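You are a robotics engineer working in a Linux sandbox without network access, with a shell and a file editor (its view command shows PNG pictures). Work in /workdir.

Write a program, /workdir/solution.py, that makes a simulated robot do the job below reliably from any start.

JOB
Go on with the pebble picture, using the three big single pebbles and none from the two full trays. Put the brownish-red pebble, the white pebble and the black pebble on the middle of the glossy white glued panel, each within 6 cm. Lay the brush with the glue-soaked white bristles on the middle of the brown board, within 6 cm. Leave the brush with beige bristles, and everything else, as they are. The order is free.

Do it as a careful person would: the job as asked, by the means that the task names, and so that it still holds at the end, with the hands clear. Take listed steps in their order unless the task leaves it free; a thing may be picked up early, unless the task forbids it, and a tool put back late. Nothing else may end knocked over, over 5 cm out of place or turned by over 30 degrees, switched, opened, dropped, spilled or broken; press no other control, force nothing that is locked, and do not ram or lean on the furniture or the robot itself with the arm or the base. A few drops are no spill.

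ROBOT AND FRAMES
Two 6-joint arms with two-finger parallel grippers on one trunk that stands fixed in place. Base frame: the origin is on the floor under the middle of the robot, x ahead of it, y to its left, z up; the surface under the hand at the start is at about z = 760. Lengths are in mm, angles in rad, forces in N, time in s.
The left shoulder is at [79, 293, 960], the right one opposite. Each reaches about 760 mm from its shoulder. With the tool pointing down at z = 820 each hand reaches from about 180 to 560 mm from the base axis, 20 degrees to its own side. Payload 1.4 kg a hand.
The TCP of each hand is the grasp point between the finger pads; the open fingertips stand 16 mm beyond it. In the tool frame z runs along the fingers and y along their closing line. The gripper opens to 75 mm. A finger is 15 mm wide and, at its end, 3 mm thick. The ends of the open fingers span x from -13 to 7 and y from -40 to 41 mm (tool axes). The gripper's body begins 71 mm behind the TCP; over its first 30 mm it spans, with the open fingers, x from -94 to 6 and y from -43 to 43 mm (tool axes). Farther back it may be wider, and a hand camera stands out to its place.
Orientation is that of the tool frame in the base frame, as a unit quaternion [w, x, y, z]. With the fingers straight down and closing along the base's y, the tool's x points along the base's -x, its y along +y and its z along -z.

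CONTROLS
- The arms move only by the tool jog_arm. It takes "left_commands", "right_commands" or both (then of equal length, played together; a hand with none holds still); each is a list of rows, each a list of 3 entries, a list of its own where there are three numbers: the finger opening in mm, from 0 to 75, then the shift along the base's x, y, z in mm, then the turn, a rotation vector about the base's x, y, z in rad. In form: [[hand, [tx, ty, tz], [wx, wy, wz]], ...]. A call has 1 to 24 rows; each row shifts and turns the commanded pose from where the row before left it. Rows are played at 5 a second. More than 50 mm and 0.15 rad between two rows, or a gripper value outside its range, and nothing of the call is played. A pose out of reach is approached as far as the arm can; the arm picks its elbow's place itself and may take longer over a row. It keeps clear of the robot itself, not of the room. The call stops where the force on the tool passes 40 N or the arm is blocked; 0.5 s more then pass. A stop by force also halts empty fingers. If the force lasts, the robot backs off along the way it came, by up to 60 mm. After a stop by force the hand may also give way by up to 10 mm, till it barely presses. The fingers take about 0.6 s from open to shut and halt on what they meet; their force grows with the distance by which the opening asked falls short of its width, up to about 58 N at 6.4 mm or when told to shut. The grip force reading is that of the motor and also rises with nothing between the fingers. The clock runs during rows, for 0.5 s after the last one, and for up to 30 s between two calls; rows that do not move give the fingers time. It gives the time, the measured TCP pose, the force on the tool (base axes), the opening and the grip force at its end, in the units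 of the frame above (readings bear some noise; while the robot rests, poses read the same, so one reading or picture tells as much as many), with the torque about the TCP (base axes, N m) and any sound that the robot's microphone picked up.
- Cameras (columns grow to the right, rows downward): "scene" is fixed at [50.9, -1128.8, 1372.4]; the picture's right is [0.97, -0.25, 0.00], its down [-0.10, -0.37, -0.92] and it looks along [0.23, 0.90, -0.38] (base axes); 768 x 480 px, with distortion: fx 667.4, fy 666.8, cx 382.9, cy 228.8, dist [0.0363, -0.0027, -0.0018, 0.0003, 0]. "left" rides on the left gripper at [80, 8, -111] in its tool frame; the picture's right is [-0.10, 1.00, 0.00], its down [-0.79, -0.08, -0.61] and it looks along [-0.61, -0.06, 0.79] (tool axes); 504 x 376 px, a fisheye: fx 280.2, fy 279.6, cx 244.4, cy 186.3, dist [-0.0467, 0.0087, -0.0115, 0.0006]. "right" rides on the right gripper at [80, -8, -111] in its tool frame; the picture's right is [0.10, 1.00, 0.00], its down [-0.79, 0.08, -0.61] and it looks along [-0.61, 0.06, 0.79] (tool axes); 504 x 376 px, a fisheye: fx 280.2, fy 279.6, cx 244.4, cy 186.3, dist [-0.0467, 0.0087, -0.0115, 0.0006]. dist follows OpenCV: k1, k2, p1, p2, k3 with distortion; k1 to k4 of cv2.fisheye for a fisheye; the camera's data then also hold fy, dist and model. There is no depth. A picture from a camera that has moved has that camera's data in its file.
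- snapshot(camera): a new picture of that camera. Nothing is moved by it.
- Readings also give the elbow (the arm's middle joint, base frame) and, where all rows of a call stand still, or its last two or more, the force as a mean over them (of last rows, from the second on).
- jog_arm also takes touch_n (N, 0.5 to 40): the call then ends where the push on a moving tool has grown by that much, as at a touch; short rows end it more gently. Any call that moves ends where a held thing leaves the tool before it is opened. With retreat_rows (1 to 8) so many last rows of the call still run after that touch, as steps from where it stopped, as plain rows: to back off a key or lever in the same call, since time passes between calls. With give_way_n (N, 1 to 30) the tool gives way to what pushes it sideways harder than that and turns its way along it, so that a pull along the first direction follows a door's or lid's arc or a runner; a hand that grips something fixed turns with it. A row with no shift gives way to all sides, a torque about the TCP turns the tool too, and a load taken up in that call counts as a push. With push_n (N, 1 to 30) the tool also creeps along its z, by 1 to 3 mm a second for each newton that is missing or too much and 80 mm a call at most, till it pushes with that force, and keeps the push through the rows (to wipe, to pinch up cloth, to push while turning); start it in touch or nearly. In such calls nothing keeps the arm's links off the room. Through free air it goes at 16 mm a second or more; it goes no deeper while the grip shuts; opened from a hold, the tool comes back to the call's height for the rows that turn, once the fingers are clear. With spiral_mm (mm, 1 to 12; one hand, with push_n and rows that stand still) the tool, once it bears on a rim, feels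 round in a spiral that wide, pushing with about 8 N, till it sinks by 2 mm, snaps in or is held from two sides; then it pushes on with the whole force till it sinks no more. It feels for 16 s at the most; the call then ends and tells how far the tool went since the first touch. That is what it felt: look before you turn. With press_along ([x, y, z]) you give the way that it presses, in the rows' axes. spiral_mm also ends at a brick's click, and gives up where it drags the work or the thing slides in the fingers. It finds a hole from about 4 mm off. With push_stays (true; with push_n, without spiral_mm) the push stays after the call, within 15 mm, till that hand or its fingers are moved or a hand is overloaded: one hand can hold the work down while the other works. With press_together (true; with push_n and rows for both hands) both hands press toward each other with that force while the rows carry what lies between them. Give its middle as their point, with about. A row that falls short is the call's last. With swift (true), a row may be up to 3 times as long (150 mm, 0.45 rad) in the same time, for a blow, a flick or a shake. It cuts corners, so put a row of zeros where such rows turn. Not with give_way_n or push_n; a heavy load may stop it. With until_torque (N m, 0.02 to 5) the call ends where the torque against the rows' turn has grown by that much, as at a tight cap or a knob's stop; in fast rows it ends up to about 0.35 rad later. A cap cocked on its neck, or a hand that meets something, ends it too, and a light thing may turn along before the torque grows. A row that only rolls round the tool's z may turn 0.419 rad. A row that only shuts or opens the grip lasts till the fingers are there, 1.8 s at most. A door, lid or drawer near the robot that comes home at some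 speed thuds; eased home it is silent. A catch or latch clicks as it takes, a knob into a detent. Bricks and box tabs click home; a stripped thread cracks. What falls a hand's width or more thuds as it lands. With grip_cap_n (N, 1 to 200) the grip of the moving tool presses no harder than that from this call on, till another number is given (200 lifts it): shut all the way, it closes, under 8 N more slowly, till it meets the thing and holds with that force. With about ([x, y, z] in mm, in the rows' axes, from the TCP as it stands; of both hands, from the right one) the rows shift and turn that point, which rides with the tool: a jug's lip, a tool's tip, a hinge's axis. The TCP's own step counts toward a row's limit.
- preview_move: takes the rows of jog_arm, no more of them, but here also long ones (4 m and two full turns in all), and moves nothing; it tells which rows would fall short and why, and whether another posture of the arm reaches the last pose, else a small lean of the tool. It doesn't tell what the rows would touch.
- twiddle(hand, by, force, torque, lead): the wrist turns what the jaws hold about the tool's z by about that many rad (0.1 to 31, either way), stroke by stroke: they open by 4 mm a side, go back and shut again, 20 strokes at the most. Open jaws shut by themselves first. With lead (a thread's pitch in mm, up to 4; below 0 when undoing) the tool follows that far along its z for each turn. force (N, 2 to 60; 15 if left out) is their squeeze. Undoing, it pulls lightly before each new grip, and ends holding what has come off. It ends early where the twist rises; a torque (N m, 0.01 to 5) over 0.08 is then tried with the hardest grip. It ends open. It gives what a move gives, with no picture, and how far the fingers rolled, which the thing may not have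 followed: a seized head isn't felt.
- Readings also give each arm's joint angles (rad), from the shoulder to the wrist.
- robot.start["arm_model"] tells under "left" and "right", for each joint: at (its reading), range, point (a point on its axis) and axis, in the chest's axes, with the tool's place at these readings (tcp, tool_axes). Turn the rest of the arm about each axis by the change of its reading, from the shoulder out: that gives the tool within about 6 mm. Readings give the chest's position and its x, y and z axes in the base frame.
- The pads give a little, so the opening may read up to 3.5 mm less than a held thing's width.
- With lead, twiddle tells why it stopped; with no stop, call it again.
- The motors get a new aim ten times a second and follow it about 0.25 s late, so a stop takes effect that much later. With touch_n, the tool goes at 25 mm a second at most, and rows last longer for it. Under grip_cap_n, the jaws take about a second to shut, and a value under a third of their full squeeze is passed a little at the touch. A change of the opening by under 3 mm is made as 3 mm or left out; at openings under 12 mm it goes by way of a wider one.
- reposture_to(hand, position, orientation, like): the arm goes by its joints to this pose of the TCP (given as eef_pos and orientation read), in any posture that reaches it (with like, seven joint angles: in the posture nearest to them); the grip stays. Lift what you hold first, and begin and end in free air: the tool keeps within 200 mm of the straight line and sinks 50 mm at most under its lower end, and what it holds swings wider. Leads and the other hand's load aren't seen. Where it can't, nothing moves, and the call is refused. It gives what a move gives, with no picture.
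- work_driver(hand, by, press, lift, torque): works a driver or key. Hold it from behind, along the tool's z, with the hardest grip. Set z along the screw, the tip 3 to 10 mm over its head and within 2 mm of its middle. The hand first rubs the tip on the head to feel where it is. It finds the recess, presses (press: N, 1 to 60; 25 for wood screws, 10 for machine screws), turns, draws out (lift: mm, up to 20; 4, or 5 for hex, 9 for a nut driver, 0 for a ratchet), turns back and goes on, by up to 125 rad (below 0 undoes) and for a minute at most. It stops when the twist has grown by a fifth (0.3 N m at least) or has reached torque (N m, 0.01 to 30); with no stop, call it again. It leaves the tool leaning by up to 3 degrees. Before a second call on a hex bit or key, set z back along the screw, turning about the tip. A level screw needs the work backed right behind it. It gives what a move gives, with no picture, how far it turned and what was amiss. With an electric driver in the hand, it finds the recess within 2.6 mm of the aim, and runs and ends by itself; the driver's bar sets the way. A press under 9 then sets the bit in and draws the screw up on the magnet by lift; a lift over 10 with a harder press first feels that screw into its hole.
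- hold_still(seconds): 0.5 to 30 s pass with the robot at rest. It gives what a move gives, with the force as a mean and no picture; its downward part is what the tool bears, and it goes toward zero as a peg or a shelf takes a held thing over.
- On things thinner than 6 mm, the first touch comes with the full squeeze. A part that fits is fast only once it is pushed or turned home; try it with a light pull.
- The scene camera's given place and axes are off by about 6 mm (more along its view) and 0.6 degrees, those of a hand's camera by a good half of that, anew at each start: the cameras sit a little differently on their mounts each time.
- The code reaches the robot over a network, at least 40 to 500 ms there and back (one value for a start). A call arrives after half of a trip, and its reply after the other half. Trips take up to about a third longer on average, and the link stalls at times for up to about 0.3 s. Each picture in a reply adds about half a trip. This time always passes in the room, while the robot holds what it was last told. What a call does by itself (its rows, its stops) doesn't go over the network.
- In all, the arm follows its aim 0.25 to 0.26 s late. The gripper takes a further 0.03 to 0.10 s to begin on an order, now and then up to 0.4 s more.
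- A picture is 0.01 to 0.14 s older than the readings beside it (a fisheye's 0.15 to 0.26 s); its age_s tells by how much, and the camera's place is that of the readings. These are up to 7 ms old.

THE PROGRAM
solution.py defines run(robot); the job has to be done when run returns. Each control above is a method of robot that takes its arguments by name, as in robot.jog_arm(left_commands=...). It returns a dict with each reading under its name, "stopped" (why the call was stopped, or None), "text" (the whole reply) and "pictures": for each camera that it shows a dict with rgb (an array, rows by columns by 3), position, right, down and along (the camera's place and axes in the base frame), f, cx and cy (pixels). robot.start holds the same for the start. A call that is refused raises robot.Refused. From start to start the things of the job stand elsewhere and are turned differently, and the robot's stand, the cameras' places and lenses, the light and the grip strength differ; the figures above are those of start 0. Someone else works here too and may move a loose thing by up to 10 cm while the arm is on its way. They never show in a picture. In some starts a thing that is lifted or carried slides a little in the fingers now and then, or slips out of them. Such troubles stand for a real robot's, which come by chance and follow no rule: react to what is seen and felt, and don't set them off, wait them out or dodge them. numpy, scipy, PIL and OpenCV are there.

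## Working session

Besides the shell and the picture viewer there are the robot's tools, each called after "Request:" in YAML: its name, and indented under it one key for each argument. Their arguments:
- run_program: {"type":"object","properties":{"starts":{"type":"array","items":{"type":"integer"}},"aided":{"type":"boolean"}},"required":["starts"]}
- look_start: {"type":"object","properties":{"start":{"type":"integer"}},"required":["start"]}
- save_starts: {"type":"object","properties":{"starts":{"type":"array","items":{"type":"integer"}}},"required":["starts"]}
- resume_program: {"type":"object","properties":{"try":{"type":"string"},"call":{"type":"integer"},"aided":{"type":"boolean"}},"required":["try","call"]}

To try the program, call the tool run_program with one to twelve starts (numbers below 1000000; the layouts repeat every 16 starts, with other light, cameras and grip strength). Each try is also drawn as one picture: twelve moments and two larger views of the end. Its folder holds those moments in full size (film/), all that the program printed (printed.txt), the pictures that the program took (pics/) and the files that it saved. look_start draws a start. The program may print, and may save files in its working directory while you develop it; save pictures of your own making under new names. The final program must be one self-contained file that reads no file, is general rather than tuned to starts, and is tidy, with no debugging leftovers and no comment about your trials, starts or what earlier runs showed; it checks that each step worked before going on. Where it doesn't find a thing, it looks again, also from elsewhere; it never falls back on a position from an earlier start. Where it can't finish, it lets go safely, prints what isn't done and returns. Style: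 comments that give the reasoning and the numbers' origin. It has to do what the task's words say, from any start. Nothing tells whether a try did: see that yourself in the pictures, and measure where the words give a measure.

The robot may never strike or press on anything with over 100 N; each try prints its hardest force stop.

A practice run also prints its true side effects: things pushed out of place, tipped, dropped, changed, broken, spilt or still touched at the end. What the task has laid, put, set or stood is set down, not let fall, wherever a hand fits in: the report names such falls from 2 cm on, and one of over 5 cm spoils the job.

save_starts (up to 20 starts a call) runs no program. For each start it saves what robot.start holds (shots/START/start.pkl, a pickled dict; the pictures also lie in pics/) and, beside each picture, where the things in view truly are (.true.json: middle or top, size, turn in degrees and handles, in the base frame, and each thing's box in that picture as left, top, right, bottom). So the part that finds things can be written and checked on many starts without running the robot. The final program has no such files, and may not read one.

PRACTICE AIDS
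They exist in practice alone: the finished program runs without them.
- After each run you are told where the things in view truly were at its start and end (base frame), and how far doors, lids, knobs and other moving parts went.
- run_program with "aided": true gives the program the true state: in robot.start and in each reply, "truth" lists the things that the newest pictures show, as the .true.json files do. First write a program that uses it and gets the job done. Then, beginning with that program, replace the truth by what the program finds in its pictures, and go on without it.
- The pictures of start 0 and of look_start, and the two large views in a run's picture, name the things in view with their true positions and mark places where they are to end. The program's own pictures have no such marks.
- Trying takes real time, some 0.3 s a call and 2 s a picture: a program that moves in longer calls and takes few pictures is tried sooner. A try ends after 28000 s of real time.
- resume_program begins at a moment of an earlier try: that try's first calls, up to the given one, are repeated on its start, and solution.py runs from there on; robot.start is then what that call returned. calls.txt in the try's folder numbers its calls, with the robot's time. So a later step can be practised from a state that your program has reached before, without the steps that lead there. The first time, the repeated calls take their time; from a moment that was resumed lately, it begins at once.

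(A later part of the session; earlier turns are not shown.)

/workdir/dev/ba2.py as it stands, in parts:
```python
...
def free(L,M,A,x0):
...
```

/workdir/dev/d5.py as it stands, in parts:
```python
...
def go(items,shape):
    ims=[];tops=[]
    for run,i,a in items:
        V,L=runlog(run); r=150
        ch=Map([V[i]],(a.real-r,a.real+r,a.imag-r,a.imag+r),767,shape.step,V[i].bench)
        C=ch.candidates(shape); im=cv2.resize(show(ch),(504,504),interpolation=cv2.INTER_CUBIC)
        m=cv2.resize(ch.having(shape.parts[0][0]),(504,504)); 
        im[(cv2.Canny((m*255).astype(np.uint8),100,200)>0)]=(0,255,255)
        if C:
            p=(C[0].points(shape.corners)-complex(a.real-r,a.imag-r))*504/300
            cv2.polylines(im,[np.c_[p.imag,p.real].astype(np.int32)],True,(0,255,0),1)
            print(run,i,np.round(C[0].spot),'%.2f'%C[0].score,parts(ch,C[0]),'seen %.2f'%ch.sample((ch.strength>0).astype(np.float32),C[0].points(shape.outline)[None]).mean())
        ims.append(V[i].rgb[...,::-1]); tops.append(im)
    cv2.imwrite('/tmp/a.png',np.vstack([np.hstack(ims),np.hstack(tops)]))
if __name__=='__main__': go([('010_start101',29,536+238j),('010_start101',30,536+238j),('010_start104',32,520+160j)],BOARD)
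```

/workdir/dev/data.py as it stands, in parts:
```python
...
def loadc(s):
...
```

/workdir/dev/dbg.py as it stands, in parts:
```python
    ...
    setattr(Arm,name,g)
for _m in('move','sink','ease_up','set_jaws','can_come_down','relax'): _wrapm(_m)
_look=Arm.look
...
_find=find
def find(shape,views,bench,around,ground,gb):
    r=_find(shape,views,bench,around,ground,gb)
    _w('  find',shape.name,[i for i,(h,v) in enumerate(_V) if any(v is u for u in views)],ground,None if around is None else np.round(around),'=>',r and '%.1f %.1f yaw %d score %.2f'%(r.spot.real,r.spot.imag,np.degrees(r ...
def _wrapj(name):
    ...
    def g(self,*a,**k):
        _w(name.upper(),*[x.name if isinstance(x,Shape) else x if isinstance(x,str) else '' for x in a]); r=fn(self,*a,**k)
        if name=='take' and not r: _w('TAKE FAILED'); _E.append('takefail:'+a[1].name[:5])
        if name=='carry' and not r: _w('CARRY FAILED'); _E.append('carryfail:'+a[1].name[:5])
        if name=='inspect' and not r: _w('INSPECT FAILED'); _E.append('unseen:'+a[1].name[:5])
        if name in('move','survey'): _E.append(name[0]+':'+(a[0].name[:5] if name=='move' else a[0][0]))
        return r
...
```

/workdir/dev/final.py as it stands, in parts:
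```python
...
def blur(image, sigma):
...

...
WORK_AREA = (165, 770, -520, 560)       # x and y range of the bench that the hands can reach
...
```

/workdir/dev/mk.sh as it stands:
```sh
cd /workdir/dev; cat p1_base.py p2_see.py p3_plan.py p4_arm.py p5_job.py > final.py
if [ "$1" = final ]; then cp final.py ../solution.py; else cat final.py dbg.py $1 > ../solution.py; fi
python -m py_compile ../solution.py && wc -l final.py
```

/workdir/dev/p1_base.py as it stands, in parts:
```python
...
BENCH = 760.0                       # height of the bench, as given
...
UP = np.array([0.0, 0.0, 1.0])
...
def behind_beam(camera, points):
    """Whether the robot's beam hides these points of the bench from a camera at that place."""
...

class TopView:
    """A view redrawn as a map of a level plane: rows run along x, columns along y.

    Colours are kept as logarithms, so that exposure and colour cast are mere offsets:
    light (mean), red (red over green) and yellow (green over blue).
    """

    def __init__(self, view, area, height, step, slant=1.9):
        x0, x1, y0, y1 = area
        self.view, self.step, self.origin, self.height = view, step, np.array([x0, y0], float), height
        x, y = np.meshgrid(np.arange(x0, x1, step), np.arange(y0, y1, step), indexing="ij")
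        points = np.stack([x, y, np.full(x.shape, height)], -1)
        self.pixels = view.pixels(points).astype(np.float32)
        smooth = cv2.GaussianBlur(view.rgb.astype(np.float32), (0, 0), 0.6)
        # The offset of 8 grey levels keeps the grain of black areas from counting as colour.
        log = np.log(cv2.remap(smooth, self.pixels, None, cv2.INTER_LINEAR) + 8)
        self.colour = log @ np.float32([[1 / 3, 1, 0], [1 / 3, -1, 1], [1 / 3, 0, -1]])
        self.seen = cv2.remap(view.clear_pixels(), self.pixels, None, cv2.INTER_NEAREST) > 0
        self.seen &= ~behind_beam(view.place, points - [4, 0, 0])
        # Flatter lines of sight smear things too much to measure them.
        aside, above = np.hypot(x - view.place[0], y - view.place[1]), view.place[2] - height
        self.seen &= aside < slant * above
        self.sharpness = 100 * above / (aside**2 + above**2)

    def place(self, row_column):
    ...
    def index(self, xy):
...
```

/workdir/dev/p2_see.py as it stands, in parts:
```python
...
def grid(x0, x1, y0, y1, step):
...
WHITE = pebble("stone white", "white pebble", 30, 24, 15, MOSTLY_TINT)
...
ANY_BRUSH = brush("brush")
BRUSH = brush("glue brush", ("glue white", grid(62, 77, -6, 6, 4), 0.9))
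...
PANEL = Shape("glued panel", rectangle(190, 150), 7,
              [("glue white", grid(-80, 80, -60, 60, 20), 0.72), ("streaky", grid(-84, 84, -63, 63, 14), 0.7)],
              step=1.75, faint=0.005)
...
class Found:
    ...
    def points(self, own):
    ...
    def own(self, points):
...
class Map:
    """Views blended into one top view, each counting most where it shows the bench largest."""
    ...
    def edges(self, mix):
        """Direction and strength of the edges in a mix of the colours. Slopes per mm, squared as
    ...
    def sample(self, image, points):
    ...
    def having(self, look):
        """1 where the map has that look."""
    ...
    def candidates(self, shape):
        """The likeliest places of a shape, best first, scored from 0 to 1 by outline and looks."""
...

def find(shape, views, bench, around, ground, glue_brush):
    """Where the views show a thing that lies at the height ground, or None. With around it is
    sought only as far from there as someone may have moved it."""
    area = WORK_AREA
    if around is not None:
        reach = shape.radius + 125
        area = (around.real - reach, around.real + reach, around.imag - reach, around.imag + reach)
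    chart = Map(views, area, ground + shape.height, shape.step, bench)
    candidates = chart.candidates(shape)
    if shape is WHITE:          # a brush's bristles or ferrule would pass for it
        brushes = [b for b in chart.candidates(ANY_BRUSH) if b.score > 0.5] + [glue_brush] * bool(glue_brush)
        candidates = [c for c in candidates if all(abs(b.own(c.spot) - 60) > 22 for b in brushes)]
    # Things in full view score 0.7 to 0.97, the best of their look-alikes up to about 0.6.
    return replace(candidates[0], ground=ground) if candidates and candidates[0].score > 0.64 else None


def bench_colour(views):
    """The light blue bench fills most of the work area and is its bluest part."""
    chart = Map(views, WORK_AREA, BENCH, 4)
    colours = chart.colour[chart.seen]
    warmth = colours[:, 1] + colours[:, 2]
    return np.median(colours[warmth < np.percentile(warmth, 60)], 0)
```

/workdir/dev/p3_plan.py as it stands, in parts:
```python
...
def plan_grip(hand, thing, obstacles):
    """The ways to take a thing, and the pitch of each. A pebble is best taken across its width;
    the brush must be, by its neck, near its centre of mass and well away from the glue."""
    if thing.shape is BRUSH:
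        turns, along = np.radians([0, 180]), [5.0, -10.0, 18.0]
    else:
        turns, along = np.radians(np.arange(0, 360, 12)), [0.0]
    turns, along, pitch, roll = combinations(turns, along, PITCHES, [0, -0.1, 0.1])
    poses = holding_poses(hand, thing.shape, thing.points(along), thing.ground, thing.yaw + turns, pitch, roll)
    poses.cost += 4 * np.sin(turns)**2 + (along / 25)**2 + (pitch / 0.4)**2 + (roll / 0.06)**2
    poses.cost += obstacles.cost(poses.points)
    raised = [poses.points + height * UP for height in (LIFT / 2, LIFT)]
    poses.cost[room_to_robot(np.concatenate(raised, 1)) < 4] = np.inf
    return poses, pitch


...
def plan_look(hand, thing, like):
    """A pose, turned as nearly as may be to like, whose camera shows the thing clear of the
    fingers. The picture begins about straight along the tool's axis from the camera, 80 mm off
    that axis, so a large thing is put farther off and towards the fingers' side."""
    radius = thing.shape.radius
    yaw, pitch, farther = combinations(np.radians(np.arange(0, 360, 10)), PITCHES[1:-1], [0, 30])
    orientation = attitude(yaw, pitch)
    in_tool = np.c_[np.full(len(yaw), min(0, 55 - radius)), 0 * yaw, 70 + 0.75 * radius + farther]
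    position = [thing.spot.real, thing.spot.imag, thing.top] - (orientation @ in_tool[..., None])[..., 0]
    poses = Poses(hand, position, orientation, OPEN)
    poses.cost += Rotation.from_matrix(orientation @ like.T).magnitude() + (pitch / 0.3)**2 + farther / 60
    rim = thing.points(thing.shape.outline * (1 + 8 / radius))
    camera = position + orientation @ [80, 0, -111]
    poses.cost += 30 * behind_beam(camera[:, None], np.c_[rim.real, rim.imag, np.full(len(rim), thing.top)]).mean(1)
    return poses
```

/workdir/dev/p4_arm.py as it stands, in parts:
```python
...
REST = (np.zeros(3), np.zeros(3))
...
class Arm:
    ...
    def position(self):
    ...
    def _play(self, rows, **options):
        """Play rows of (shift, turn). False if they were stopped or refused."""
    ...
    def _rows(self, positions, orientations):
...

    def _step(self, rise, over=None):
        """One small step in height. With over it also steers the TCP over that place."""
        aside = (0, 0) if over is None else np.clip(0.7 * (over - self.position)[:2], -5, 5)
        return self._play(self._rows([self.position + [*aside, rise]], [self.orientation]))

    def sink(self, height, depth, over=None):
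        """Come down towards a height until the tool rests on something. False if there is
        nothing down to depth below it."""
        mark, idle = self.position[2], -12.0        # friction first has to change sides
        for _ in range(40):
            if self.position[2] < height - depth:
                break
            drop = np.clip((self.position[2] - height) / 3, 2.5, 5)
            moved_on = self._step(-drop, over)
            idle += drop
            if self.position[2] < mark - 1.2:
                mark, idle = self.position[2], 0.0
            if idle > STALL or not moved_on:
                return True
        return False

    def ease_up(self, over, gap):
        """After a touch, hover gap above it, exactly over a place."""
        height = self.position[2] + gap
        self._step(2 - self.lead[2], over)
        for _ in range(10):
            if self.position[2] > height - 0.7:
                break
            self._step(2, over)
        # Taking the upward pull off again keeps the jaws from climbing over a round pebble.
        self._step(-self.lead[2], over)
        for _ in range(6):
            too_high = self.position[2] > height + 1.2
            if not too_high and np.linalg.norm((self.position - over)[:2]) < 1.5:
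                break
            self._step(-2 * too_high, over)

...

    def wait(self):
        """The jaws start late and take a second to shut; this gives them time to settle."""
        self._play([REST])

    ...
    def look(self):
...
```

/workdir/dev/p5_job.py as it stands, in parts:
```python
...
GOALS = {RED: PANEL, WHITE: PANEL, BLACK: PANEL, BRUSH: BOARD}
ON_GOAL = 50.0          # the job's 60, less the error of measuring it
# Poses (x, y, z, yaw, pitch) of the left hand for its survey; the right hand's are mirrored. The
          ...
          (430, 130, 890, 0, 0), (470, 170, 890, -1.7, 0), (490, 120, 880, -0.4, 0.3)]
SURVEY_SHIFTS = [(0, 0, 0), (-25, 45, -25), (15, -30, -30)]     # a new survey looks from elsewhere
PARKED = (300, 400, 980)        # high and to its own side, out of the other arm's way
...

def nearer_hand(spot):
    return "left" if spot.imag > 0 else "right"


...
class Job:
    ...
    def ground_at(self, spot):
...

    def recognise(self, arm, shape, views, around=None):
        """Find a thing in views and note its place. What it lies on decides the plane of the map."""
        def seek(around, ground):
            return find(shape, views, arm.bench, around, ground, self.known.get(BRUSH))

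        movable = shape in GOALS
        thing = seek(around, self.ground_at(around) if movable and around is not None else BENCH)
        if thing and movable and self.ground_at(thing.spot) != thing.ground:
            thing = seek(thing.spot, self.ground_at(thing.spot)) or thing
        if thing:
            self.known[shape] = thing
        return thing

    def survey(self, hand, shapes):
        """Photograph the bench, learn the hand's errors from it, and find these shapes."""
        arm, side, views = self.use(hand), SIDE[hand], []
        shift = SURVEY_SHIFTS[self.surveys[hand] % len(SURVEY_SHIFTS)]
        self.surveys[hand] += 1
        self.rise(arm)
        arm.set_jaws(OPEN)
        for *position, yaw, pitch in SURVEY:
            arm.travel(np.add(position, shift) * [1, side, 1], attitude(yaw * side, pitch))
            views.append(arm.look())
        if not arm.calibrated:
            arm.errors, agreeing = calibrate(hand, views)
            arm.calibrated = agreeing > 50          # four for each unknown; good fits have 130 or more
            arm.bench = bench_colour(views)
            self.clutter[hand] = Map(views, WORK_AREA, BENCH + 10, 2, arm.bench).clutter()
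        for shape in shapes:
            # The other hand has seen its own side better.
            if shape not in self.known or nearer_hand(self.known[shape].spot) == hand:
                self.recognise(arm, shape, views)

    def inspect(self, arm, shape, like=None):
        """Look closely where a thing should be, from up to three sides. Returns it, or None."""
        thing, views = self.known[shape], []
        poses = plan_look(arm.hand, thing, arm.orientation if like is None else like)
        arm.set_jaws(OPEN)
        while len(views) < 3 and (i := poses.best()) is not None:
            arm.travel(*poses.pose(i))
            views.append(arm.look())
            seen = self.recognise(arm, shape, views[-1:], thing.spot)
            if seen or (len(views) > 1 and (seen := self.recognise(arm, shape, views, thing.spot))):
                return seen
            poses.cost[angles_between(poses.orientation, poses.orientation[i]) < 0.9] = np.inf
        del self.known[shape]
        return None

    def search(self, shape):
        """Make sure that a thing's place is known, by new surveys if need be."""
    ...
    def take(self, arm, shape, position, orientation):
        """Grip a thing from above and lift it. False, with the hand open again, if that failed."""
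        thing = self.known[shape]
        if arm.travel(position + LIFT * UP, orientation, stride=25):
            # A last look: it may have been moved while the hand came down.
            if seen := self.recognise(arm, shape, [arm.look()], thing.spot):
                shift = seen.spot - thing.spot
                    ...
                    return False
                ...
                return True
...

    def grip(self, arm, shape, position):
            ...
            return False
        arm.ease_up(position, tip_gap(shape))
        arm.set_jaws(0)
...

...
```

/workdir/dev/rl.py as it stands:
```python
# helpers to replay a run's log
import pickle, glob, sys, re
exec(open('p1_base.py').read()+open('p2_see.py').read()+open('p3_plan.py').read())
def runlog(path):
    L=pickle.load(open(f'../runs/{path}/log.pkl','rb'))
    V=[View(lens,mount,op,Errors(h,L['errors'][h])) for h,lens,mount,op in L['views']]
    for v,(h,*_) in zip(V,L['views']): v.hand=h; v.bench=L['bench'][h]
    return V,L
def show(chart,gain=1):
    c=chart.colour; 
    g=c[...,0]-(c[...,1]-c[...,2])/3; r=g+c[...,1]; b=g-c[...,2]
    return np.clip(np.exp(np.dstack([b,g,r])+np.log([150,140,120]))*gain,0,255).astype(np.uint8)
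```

```bash
cd /workdir/dev; export OMP_NUM_THREADS=1; cat > d8.py <<'E'
exec(open('rl.py').read())
ims=[];tops=[];fl=[]
for run,i,a in [('010_start103',17,560-25j),('010_start103',25,560-25j),('010_start103',26,560-25j),('010_start104',36,567-95j)]:
    V,L=runlog(run); r=140; shape=PANEL
    ch=Map([V[i]],(a.real-r,a.real+r,a.imag-r,a.imag+r),767,shape.step,V[i].bench)
    C=ch.candidates(shape); im=cv2.resize(show(ch),(400,400),interpolation=cv2.INTER_CUBIC); f=C[0]
    d,st=ch.edges(shape.mix); field=np.dstack([d/(st+shape.faint**2)[...,None],st>0])
    e=ch.sample(field,f.points(shape.outline)[None])[0]; w=(shape.normals*np.exp(1j*f.yaw))**2; fit=e[:,0]*w.real+e[:,1]*w.imag
    p=(f.points(shape.outline)-complex(a.real-r,a.imag-r))*400/280
    im2=cv2.cvtColor(cv2.resize(np.clip(np.sqrt(st)*6000,0,255).astype(np.uint8),(400,400)),cv2.COLOR_GRAY2BGR)
    for q,v in zip(p,fit): cv2.circle(im2,(int(q.imag),int(q.real)),2,(0,int(255*max(v,0)),int(255*(1-max(v,0)))),-1)
    print(run,i,np.round(f.spot),'%.2f'%f.score,'fit %.2f seen %.2f'%(fit.sum()/e[:,2].sum(),e[:,2].mean()),['%s %.2f'%(look,ch.sample(ch.having(look),f.points(pts)[None]).mean()) for look,pts,need in shape.parts])
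    ims.append(cv2.resize(V[i].rgb[...,::-1],(400,298))); tops.append(im); fl.append(im2)
cv2.imwrite('/tmp/a.png',np.vstack([np.hstack(ims),np.hstack(tops),np.hstack(fl)]))
E
python d8.py 2>&1 | grep -v Warn
```

```text
010_start103 17 (561-31j) 0.63 fit 0.63 seen 0.81 ['glue white 0.92', 'streaky 0.94']
010_start103 25 (561-32j) 0.59 fit 0.60 seen 0.79 ['glue white 0.89', 'streaky 0.94']
010_start103 26 (524+8j) 0.36 fit 0.51 seen 0.57 ['glue white 0.73', 'streaky 0.87']
010_start104 36 (561-93j) 0.69 fit 0.72 seen 0.77 ['glue white 0.92', 'streaky 0.99']
```

View /tmp/a.png

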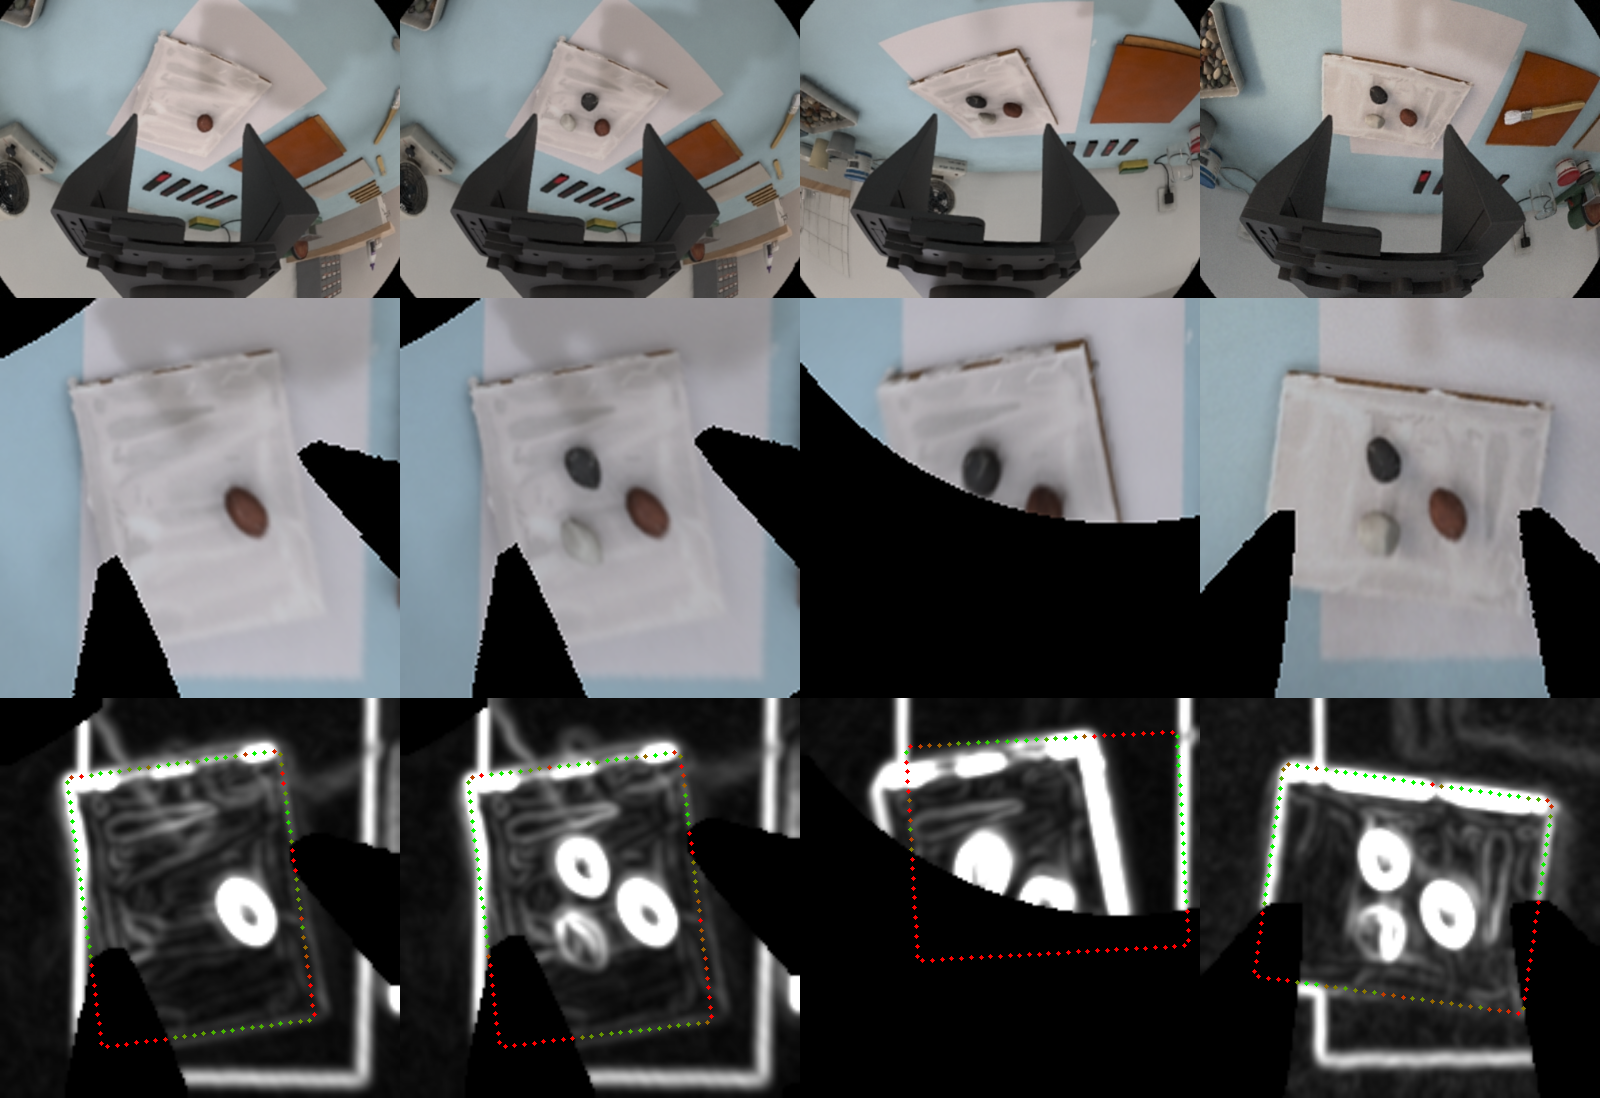

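```bash
cd /workdir/dev; export OMP_NUM_THREADS=1; cat > d9.py <<'E'
exec(open('rl.py').read())
import data,os,warnings; warnings.simplefilter('ignore')
def rep(tag,vs):
    b=bench_colour(vs); ch=Map(vs,WORK_AREA,767,1.75,b); C=ch.candidates(PANEL); o=[]; seen=[]
    light=ch.colour[...,0]; rip=np.minimum(abs(blur(light,1)-blur(light,3.5)),0.015)
    for c in C:
        if c.score<.35 or any(abs(c.spot-s)<100 for s in seen): continue
        seen.append(c.spot); p=c.points(grid(-70,70,-50,50,5))[None]
        o.append('%4d %4d %.2f '%(c.spot.real,c.spot.imag,c.score)+' '.join('%.2f'%ch.sample(ch.having(l),c.points(pts)[None]).mean() for l,pts,n in PANEL.parts)+' '+str(np.median(ch.sample(ch.colour,p)[0],0).round(2))+' rip %.4f'%ch.sample(rip,p).mean())
    print(tag,' | '.join(o))
for s in data.STARTS:
    V=data.loadc(s)
    for h in V: rep('%3d %s'%(s,h[0]),V[h])
for s in (101,103,104,106):
    V,L=runlog(f'010_start{s}'); rep('%d l'%s,V[:7]); rep('%d r'%s,V[7:14])
E
python d9.py
```

```text
  6 l  599  -85 0.83 1.00 0.88 [0.25 0.17 0.06] rip 0.0084
  6 r  599  -88 0.81 1.00 0.93 [0.22 0.17 0.06] rip 0.0087
  9 l  577  -99 0.81 1.00 0.92 [0.27 0.2  0.06] rip 0.0090
  9 r  573  -98 0.84 1.00 0.96 [0.27 0.18 0.04] rip 0.0094
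 18 l  478 -100 0.83 1.00 0.90 [0.23 0.16 0.04] rip 0.0087
 18 r  482  -98 0.88 1.00 0.96 [0.13 0.17 0.06] rip 0.0100
 20 l  605 -123 0.80 1.00 0.89 [0.21 0.16 0.06] rip 0.0083
 20 r  600 -123 0.74 1.00 0.92 [0.21 0.16 0.05] rip 0.0088
 21 l  557  -52 0.80 1.00 0.91 [0.14 0.18 0.06] rip 0.0088
 21 r  555  -55 0.74 1.00 0.94 [0.2  0.18 0.06] rip 0.0091
 24 l  565  -94 0.73 1.00 0.93 [0.16 0.17 0.04] rip 0.0092
 24 r  567  -96 0.73 1.00 0.92 [0.18 0.18 0.04] rip 0.0088 |  512  380 0.56 0.69 0.75 [-0.03  0.22  0.13] rip 0.0085
 25 l  576  -99 0.84 1.00 0.92 [0.27 0.19 0.07] rip 0.0088
 25 r  574  -98 0.86 1.00 0.98 [0.22 0.19 0.06] rip 0.0096
 26 l  610  -77 0.90 1.00 0.92 [0.2  0.17 0.05] rip 0.0088
 26 r  607  -79 0.82 1.00 0.94 [0.28 0.17 0.04] rip 0.0086 |  494  -84 0.51 0.99 0.70 [0.19 0.17 0.05] rip 0.0075 |  510  383 0.50 0.74 0.63 [-0.14  0.17  0.09] rip 0.0076
 27 l  533  -58 0.72 1.00 0.89 [0.19 0.17 0.05] rip 0.0085
 27 r  531  -58 0.73 1.00 0.91 [0.18 0.17 0.05] rip 0.0093
 28 l  586  -92 0.88 1.00 0.91 [0.19 0.2  0.08] rip 0.0084
 28 r  585  -99 0.72 1.00 0.94 [0.23 0.2  0.08] rip 0.0090
 31 l  539 -124 0.78 1.00 0.85 [0.19 0.16 0.06] rip 0.0076
 31 r  548 -127 0.81 1.00 0.91 [0.18 0.17 0.06] rip 0.0086
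 33 l  566 -140 0.78 1.00 0.89 [0.25 0.18 0.06] rip 0.0085
 33 r  568 -138 0.83 1.00 0.92 [0.23 0.18 0.06] rip 0.0090 |  473  -95 0.49 0.96 0.73 [0.14 0.17 0.04] rip 0.0080
101 l  557  -53 0.77 1.00 0.93 [0.42 0.22 0.08] rip 0.0097 |  564  451 0.57 1.00 0.58 [-0.17  0.17  0.07] rip 0.0059
101 r  554  -56 0.79 1.00 0.93 [0.37 0.19 0.07] rip 0.0091
103 l  562  -24 0.81 1.00 0.90 [0.18 0.17 0.05] rip 0.0084
103 r  562  -27 0.72 1.00 0.88 [0.26 0.17 0.05] rip 0.0082
104 l  591  -14 0.57 1.00 0.76 [0.24 0.15 0.05] rip 0.0094
104 r  567  -95 0.78 1.00 0.91 [0.31 0.18 0.07] rip 0.0089
106 l  614  -81 0.92 1.00 0.90 [0.24 0.19 0.08] rip 0.0085
106 r  606  -79 0.77 1.00 0.93 [0.24 0.19 0.07] rip 0.0082 |  508  380 0.62 0.73 0.76 [-0.23  0.16  0.08] rip 0.0085 |  493  -83 0.51 1.00 0.72 [0.19 0.17 0.04] rip 0.0076
```

```bash
cd /workdir; grep -B3 -A3 "look 26" runs/010_start103/log.txt | cut -c1-170; grep -hE "sink|ease_up|set_jaws 0|relax|set_jaws 3[3-6]" runs/010_start10[136]/log.txt | cut -c14-150
```

```text
 282.4 #188     look 25
 282.4 #188   find glued panel [25] 760.0 (560-28j) => None
 288.0 #189     r move err [-1.1 -0.9 2.3] n 1 -> True [422.5 20.6 866.6] (-20 34 1) op 74.8 gf 0 lead [1.1 0.9 -1.9]
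 288.0 #190     look 26
 288.0 #190   find glued panel [26] 760.0 (560-28j) => None
 288.0 #190   find glued panel [25, 26] 760.0 (560-28j) => 562.1 -25.5 yaw 9 score 0.74
 288.0 #190 MOVE glue brush
   r sink dz -5.7 n 14 -> True [359.3 6.3 772.8] (128 0 -1) op 47.3 gf 1 lead [-0.7 -2.8 -12.4]
   r ease_up err [0.8 0.4 -4.9] n 11 -> None [359.6 6.4 773.6] (128 0 -1) op 46.9 gf 0 lead [-1.3 -2.6 -4.1]
   r set_jaws 0 n 2 -> None [359.5 5.3 773.2] (128 0 -1) op 22.4 gf 28 lead [-1.2 -1.6 -3.7]
   r sink dz -3.6 n 11 -> False [550.8 -29.1 784.3] (29 29 -1) op 22.4 gf 28 lead [0.7 -2.2 -7.9]
   r relax  n 1 -> None [548.5 -27.8 784.6] (29 28 -1) op 22.4 gf 28 lead [2.4 -1.3 -0.1]
   r set_jaws 36.4 n 2 -> None [548.5 -28.6 784.2] (29 28 -1) op 36.4 gf 0 lead [2.3 -0.5 0.3]
   r sink dz -3.7 n 14 -> True [257.1 73.2 774.8] (-31 0 1) op 47.3 gf 1 lead [-1.6 -2.8 -14.6]
   r ease_up err [0.3 0.6 -1.6] n 11 -> None [257.4 73.5 776.9] (-31 0 1) op 47.3 gf 0 lead [-1.1 -2.0 -5.5]
   r set_jaws 0 n 2 -> None [256.8 72.5 775.8] (-31 0 1) op 21.1 gf 28 lead [-0.5 -1.0 -4.4]
   r sink dz -3.1 n 11 -> False [570.4 -78.8 784.6] (54 34 0) op 21.1 gf 28 lead [-1.6 -1.0 -8.7]
   r relax  n 1 -> None [567.2 -80.0 784.1] (53 34 1) op 21.1 gf 28 lead [3.2 1.1 0.8]
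   r set_jaws 35.1 n 2 -> None [568.5 -79.6 785.5] (54 34 1) op 35.0 gf 0 lead [1.9 0.8 -0.7]
   r sink dz -6.4 n 16 -> True [383.4 -227.1 772.9] (-4 9 1) op 46.9 gf 0 lead [-3.1 -0.5 -16.2]
   r ease_up err [-0.8 -0.2 -5.1] n 6 -> None [382.6 -227.8 774.2] (-4 9 1) op 46.9 gf 0 lead [-3.2 -0.3 -4.3]
   r set_jaws 0 n 2 -> None [381.8 -229.3 773.9] (-4 9 0) op 20.7 gf 29 lead [-2.4 1.2 -3.9]
   r sink dz -3.4 n 11 -> False [521.8 -72.3 784.6] (26 24 0) op 20.7 gf 29 lead [-2.7 0.9 -8.5]
   r relax  n 1 -> None [519.1 -74.7 785.0] (26 23 0) op 20.7 gf 28 lead [2.7 2.5 -0.1]
   r set_jaws 34.7 n 2 -> None [519.1 -74.4 785.1] (26 23 1) op 35.0 gf 0 lead [2.7 2.2 -0.2]
   l sink dz -0.5 n 13 -> True [281.4 209.5 776.5] (4 0 0) op 38.1 gf 0 lead [-2.4 0.8 -13.3]
   l ease_up err [0.2 -0.7 0.1] n 2 -> None [281.4 209.2 777.1] (4 0 0) op 38.1 gf 0 lead [-2.9 1.4 -8.8]
   l set_jaws 0 n 2 -> None [282.1 210.2 777.1] (4 0 0) op 15.3 gf 28 lead [-3.7 0.4 -8.8]
   l sink dz -2.0 n 11 -> False [535.7 225.6 783.0] (81 1 -1) op 15.3 gf 28 lead [-1.9 1.2 -9.1]
   l relax  n 1 -> None [534.5 224.9 785.6] (81 0 0) op 15.3 gf 28 lead [1.2 0.7 -2.5]
   l set_jaws 34 n 2 -> None [535.1 225.2 786.0] (81 0 0) op 34.3 gf 0 lead [0.7 0.4 -2.9]
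   r sink dz -4.1 n 14 -> True [298.3 4.5 774.4] (138 0 -1) op 47.0 gf 0 lead [1.1 -2.9 -12.2]
   r ease_up err [-0.3 -0.9 -4.1] n 6 -> None [298.1 3.8 774.4] (138 0 0) op 47.0 gf 0 lead [4.1 0.7 -1.5]
   r set_jaws 0 n 2 -> None [299.9 4.9 774.4] (138 0 -1) op 22.5 gf 25 lead [2.3 -0.4 -1.5]
   r sink dz -1.5 n 10 -> False [555.5 -0.8 786.2] (31 34 0) op 22.5 gf 25 lead [1.0 -2.1 -6.8]
   r relax  n 1 -> None [554.4 -0.0 786.2] (31 34 0) op 22.5 gf 26 lead [1.1 -0.7 -0.1]
   r set_jaws 36.5 n 2 -> None [553.6 -0.7 786.0] (31 34 -1) op 36.5 gf 0 lead [1.9 0.0 0.0]
   r sink dz -5.0 n 13 -> True [251.3 113.5 774.3] (113 7 1) op 49.4 gf 0 lead [3.1 6.7 -10.8]
   r ease_up err [1.4 2.8 -2.6] n 8 -> None [253.7 117.9 776.7] (114 11 -4) op 49.4 gf 0 lead [-11.3 -21.2 -6.5]
   r set_jaws 0 n 2 -> None [246.2 105.6 775.0] (114 9 -1) op 21.4 gf 27 lead [-3.8 -8.9 -5.6]
   r sink dz -3.8 n 11 -> False [578.8 -48.2 783.8] (41 34 0) op 21.4 gf 26 lead [-0.4 -2.2 -6.8]
   r relax  n 1 -> None [577.6 -48.2 783.9] (41 33 0) op 21.4 gf 26 lead [1.2 0.0 -0.1]
   r set_jaws 35.4 n 2 -> None [577.2 -47.9 783.7] (41 33 0) op 35.5 gf 0 lead [1.6 -0.3 0.1]
   r sink dz -3.7 n 13 -> True [274.6 -54.2 774.8] (83 1 -1) op 47.0 gf 0 lead [-0.7 -3.2 -9.9]
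   r ease_up err [0.5 0.8 -1.5] n 7 -> None [274.5 -53.9 777.0] (83 0 0) op 47.0 gf 0 lead [2.2 -0.0 -1.3]
   r set_jaws 0 n 2 -> None [274.6 -53.5 776.6] (83 1 -1) op 20.8 gf 26 lead [2.1 -0.4 -0.9]
   r sink dz -3.9 n 11 -> False [527.0 -42.8 784.0] (29 29 0) op 20.8 gf 26 lead [1.4 -2.1 -6.0]
   r relax  n 1 -> None [526.6 -41.3 784.3] (29 29 0) op 20.8 gf 26 lead [0.4 -1.4 -0.3]
   r set_jaws 34.8 n 2 -> None [526.8 -41.6 784.3] (29 29 0) op 34.9 gf 0 lead [0.2 -1.1 -0.3]
   l sink dz 0.3 n 11 -> True [315.5 273.3 777.3] (50 0 0) op 37.2 gf 0 lead [-2.4 -1.1 -8.9]
   l ease_up err [-0.8 -0.2 0.3] n 3 -> None [314.7 273.0 777.3] (50 0 1) op 37.2 gf 0 lead [1.9 -0.8 -1.9]
   l set_jaws 0 n 2 -> None [315.5 272.8 777.2] (50 0 1) op 13.7 gf 28 lead [1.1 -0.7 -1.7]
   l sink dz -4.5 n 11 -> False [542.6 204.9 783.0] (-86 0 8) op 13.7 gf 28 lead [-1.2 -0.6 -7.0]
   l relax  n 1 -> None [541.4 205.9 783.4] (-86 0 7) op 13.7 gf 28 lead [1.2 -1.0 -0.5]
   l set_jaws 34 n 2 -> None [543.6 205.5 786.5] (-86 0 7) op 33.6 gf 0 lead [-0.9 -0.6 -3.5]
   r sink dz -3.9 n 15 -> True [328.6 15.7 774.6] (10 0 0) op 47.8 gf 0 lead [-1.5 -1.1 -16.3]
   r ease_up err [0.6 -0.2 -0.7] n 7 -> None [329.5 15.3 777.8] (10 0 0) op 48.1 gf 0 lead [-0.6 0.5 -4.5]
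   r set_jaws 0 n 2 -> None [329.4 16.6 776.9] (10 0 0) op 22.4 gf 31 lead [-0.6 -0.8 -3.6]
   r sink dz -3.6 n 11 -> False [602.3 -53.8 783.6] (24 41 1) op 22.4 gf 30 lead [-0.6 -1.2 -7.3]
   r relax  n 1 -> None [602.4 -53.9 783.9] (24 41 1) op 22.4 gf 30 lead [-0.1 0.1 -0.3]
   r set_jaws 36.4 n 2 -> None [602.3 -53.9 784.0] (24 41 1) op 36.2 gf 0 lead [0.0 0.1 -0.4]
   r sink dz -0.0 n 11 -> True [199.7 -17.7 779.2] (-39 -17 -1) op 47.8 gf 1 lead [5.7 4.5 -8.5]
   r ease_up err [0.9 0.7 0.9] n 7 -> None [202.2 -16.5 780.1] (-39 -17 1) op 47.8 gf 0 lead [-1.4 -2.4 -0.3]
   r set_jaws 0 n 2 -> None [200.4 -18.0 779.9] (-39 -17 1) op 20.8 gf 30 lead [0.4 -0.9 -0.1]
   r sink dz -1.6 n 11 -> False [618.0 -100.7 785.7] (20 41 0) op 20.8 gf 29 lead [-0.8 -1.0 -9.4]
   r relax  n 1 -> None [617.1 -100.9 785.9] (20 40 0) op 20.8 gf 30 lead [1.0 0.2 -0.3]
   r set_jaws 34.8 n 2 -> None [617.1 -100.6 786.0] (20 40 0) op 34.8 gf 0 lead [1.0 -0.1 -0.4]
   r sink dz -2.4 n 13 -> True [352.3 -256.4 776.1] (-73 0 1) op 48.1 gf 0 lead [-2.1 1.5 -11.2]
   r ease_up err [1.0 -0.1 0.3] n 6 -> None [353.8 -256.6 778.8] (-73 0 0) op 48.1 gf 0 lead [2.6 1.4 -0.9]
   r set_jaws 0 n 2 -> None [354.5 -256.4 779.4] (-73 0 0) op 21.1 gf 29 lead [1.9 1.2 -1.5]
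   r sink dz -2.2 n 11 -> False [572.8 -93.6 785.8] (22 29 1) op 21.1 gf 29 lead [-2.1 1.5 -9.0]
   r relax  n 1 -> None [574.9 -94.3 789.3] (22 28 1) op 21.1 gf 29 lead [-2.0 0.7 -3.6]
   r set_jaws 35.1 n 2 -> None [574.8 -93.8 789.2] (22 28 1) op 35.1 gf 0 lead [-1.9 0.2 -3.5]
   l sink dz 1.5 n 11 -> True [286.6 259.5 779.1] (-18 -8 0) op 38.9 gf 0 lead [0.9 0.3 -10.2]
   l ease_up err [-0.5 0.5 2.2] n 2 -> None [286.2 259.6 779.7] (-18 -8 0) op 39.2 gf 0 lead [1.9 -0.4 -5.7]
   l set_jaws 0 n 2 -> None [287.1 258.2 779.7] (-18 -8 0) op 15.1 gf 30 lead [1.0 1.0 -5.7]
   l sink dz -0.6 n 12 -> True [605.7 174.7 787.4] (-118 -8 9) op 13.5 gf 29 lead [-0.5 -0.3 -13.8]
   l relax  n 1 -> None [605.2 175.2 788.5] (-118 -8 9) op 13.5 gf 29 lead [0.5 -0.5 -1.1]
   l set_jaws 34 n 2 -> None [604.9 175.5 788.5] (-118 -8 9) op 33.5 gf 0 lead [0.8 -0.8 -1.0]
```

```bash
cd /workdir/dev; export OMP_NUM_THREADS=1; cat > ed.py <<'E'
def sub(f,pairs):
    s=open(f).read()
    for a,b in pairs:
        assert s.count(a)==1,(f,a,s.count(a))
        s=s.replace(a,b)
    open(f,'w').write(s)
def between(f,a,b,new):
    s=open(f).read(); i=s.index(a); j=s.index(b,i) if b else len(s)
    open(f,'w').write(s[:i]+new+s[j:])
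E
python - <<'E'
from ed import *
between('p2_see.py','def find(','def bench_colour','''def find(shape, views, bench, area, ground, glue_brush):
    """The likeliest place in an area for a thing that lies at the height ground, or None."""
    chart = Map(views, area, ground + shape.height, shape.step, bench)
    candidates = chart.candidates(shape)
    if shape is WHITE:          # a brush's bristles or ferrule would pass for it
        brushes = [b for b in chart.candidates(ANY_BRUSH) if b.score > 0.5] + [glue_brush] * bool(glue_brush)
        candidates = [c for c in candidates if all(abs(b.own(c.spot) - 60) > 22 for b in brushes)]
    return replace(candidates[0], ground=ground) if candidates else None


''')
between('p5_job.py','    def recognise(','    def survey(','''    def sight(self, arm, shape, views, area, ground):
        """Where views show a thing, or None. What it lies on decides the plane of the map."""
        thing = find(shape, views, arm.bench, area, ground, self.known.get(BRUSH))
        if thing and shape in GOALS and (ground := self.ground_at(thing.spot)) != thing.ground:
            thing = find(shape, views, arm.bench, surroundings(thing, 30), ground, self.known.get(BRUSH)) or thing
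        return thing

    def recognise(self, arm, shape, views):
        """Find a known thing again, as far off as someone may have moved it, and note its place."""
        before, plate = self.known[shape], shape not in GOALS
        thing = self.sight(arm, shape, views, surroundings(before, 125), before.ground)
        # From one side only, the panel's far edges hardly show on the paper; but a plate that
        # seems to be just where it was needs less proof.
        if thing and thing.score > (0.5 if plate and abs(thing.spot - before.spot) < 20 else SURE):
            self.known[shape] = thing
            return thing
        return None

''')
sub('p5_job.py',[
('''        for shape in shapes:
            # The other hand has seen its own side better.
            if shape not in self.known or nearer_hand(self.known[shape].spot) == hand:
                self.recognise(arm, shape, views)
''','''        for shape in shapes:
            thing = self.sight(arm, shape, views, SURVEY_AREA[hand], BENCH)
            if thing and thing.score > (self.known[shape].score if shape in self.known else SURE):
                self.known[shape] = thing
'''),
('''            seen = self.recognise(arm, shape, views[-1:], thing.spot)
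            if seen or (len(views) > 1 and (seen := self.recognise(arm, shape, views, thing.spot))):
''','''            seen = self.recognise(arm, shape, views[-1:])
            if seen or (len(views) > 1 and (seen := self.recognise(arm, shape, views))):
'''),
('''        thing, views = self.known[shape], []
        poses = plan_look(arm.hand, thing, arm.orientation if like is None else like)
''','''        views = []
        poses = plan_look(arm.hand, self.known[shape], arm.orientation if like is None else like)
'''),
('self.recognise(arm, shape, [arm.look()], thing.spot)','self.recognise(arm, shape, [arm.look()])'),
('''ON_GOAL = 50.0 ''','''SURE = 0.64             # things in full view score 0.7 to 0.97, their best look-alikes about 0.6
ON_GOAL = 50.0 '''),
('''SURVEY_SHIFTS =''','''SURVEY_AREA = {"left": (165, 770, -280, 560), "right": (165, 770, -520, 280)}     # what each sees sharply
SURVEY_SHIFTS ='''),
('''def nearer_hand(''','''def surroundings(thing, margin):
    reach = thing.shape.radius + margin
    return thing.spot.real - reach, thing.spot.real + reach, thing.spot.imag - reach, thing.spot.imag + reach


def nearer_hand('''),
('arm.ease_up(position','arm.hover(position'),
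])
between('p4_arm.py','    def _step(','    def sink(','''    def _step(self, rise, over=None):
        """One small step in height. With over it also steers the TCP over that place, but no
        harder than friction calls for: a fingertip that has caught would later spring free."""
        aside = np.zeros(2)
        if over is not None:
            aside = np.clip(self.lead[:2] + 0.7 * (over - self.position)[:2], -7, 7) - self.lead[:2]
        return self._play(self._rows([self.position + [*aside, rise]], [self.orientation]))

''')
between('p4_arm.py','    def ease_up(','    def wait(','''    def hover(self, over, gap):
        """After a touch, rise clear and come down again to gap above it, exactly over a place."""
        height = self.position[2] + gap
        self.relax(gap + 11)
        for _ in range(12):
            if self.position[2] > height + 1:
                break
            self._step(2.5)
        self._step(-2 - self.lead[2], over)
        for _ in range(12):
            if self.position[2] < height + 1:
                break
            self._step(-1.5, over)
        self._step(-1 - self.lead[2])

    def relax(self, lift=-1.5):
        """Take the command back to the tool, so that it stays put when its support goes."""
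        self._play([(lift * UP - self.lead, np.zeros(3)), REST])

''')
between('p3_plan.py','    rim = thing.points','    return poses\n','''    rim = thing.points(thing.shape.outline * (1 + 8 / radius))
    rim = np.c_[rim.real, rim.imag, np.full(len(rim), thing.top)]
    camera = (position + orientation @ [80, 0, -111])[:, None]
    too_flat = np.linalg.norm((rim - camera)[..., :2], axis=-1) > 0.9 * SLANT * (camera - rim)[..., 2]
    poses.cost += 30 * (behind_beam(camera, rim) | too_flat).mean(1)
''')
sub('p1_base.py',[('step, slant=1.9):','step, slant=SLANT):'),
('''        # Flatter lines of sight smear things too much to measure them.
''',''),
('''class TopView:''','''SLANT = 1.9     # run over fall of a line of sight; flatter ones smear things too much to measure them


class TopView:''')])
sub('dbg.py',[("'ease_up'","'hover'"),("""def find(shape,views,bench,around,ground,gb):
    r=_find(shape,views,bench,around,ground,gb)""","""def find(shape,views,bench,area,ground,gb):
    r=_find(shape,views,bench,area,ground,gb); around=None if area in SURVEY_AREA.values() else complex(area[0]+area[1],area[2]+area[3])/2"""),
("a[1].name[:5])\n        if name=='carry'","a[1].name[:9])\n        if name=='carry'"),("'unseen:'+a[1].name[:5]","'unseen:'+a[1].name[:9]")])
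E
bash mk.sh; cat > st.sh <<'E'
# weak finds and grip statistics of runs
for d in ../runs/$1; do echo "== $(basename $d) $(cat $d/printed.txt | tail -1 | cut -c1-200)"; 
grep -E "find" $d/log.txt | awk '{s=$NF; if (s=="None" || s+0<0.72) print}' | grep -v "\[.*,.*,.*,.*,.*\]" | cut -c1-110
python3 - $d <<'P'
import sys,re
o=[];fl=None
for l in open(sys.argv[1]+'/log.txt'):
    m=re.search(r'(sink|hover|set_jaws|relax) (\S*).*?-> (\S+) \[(\S+) (\S+) (\S+)\].*op (\S+).*lead \[(.*)\]',l)
    if not m: continue
    k,z,x,y=m[1],float(m[6]),float(m[4]),float(m[5])
    if k=='sink': fl=z; dz=re.search(r'dz (\S+)',l)[1]; o.append(('P' if float(m[7])>30 else 'R')+dz+m[3][0])
    if k=='hover': e=re.search(r'err \[(\S+) (\S+)',l); o[-1]+=' gap%.1f xy%.1f'%(z-fl,abs(complex(float(e[1]),float(e[2])))); p=complex(x,y)
    if k=='set_jaws' and m[2]=='0': o[-1]+=' >%.1f mv%.1f op%s'%(z-fl,abs(complex(x,y)-p),m[7])
print(' | '.join(o))
P
done
E
```

```text
1222 final.py
```

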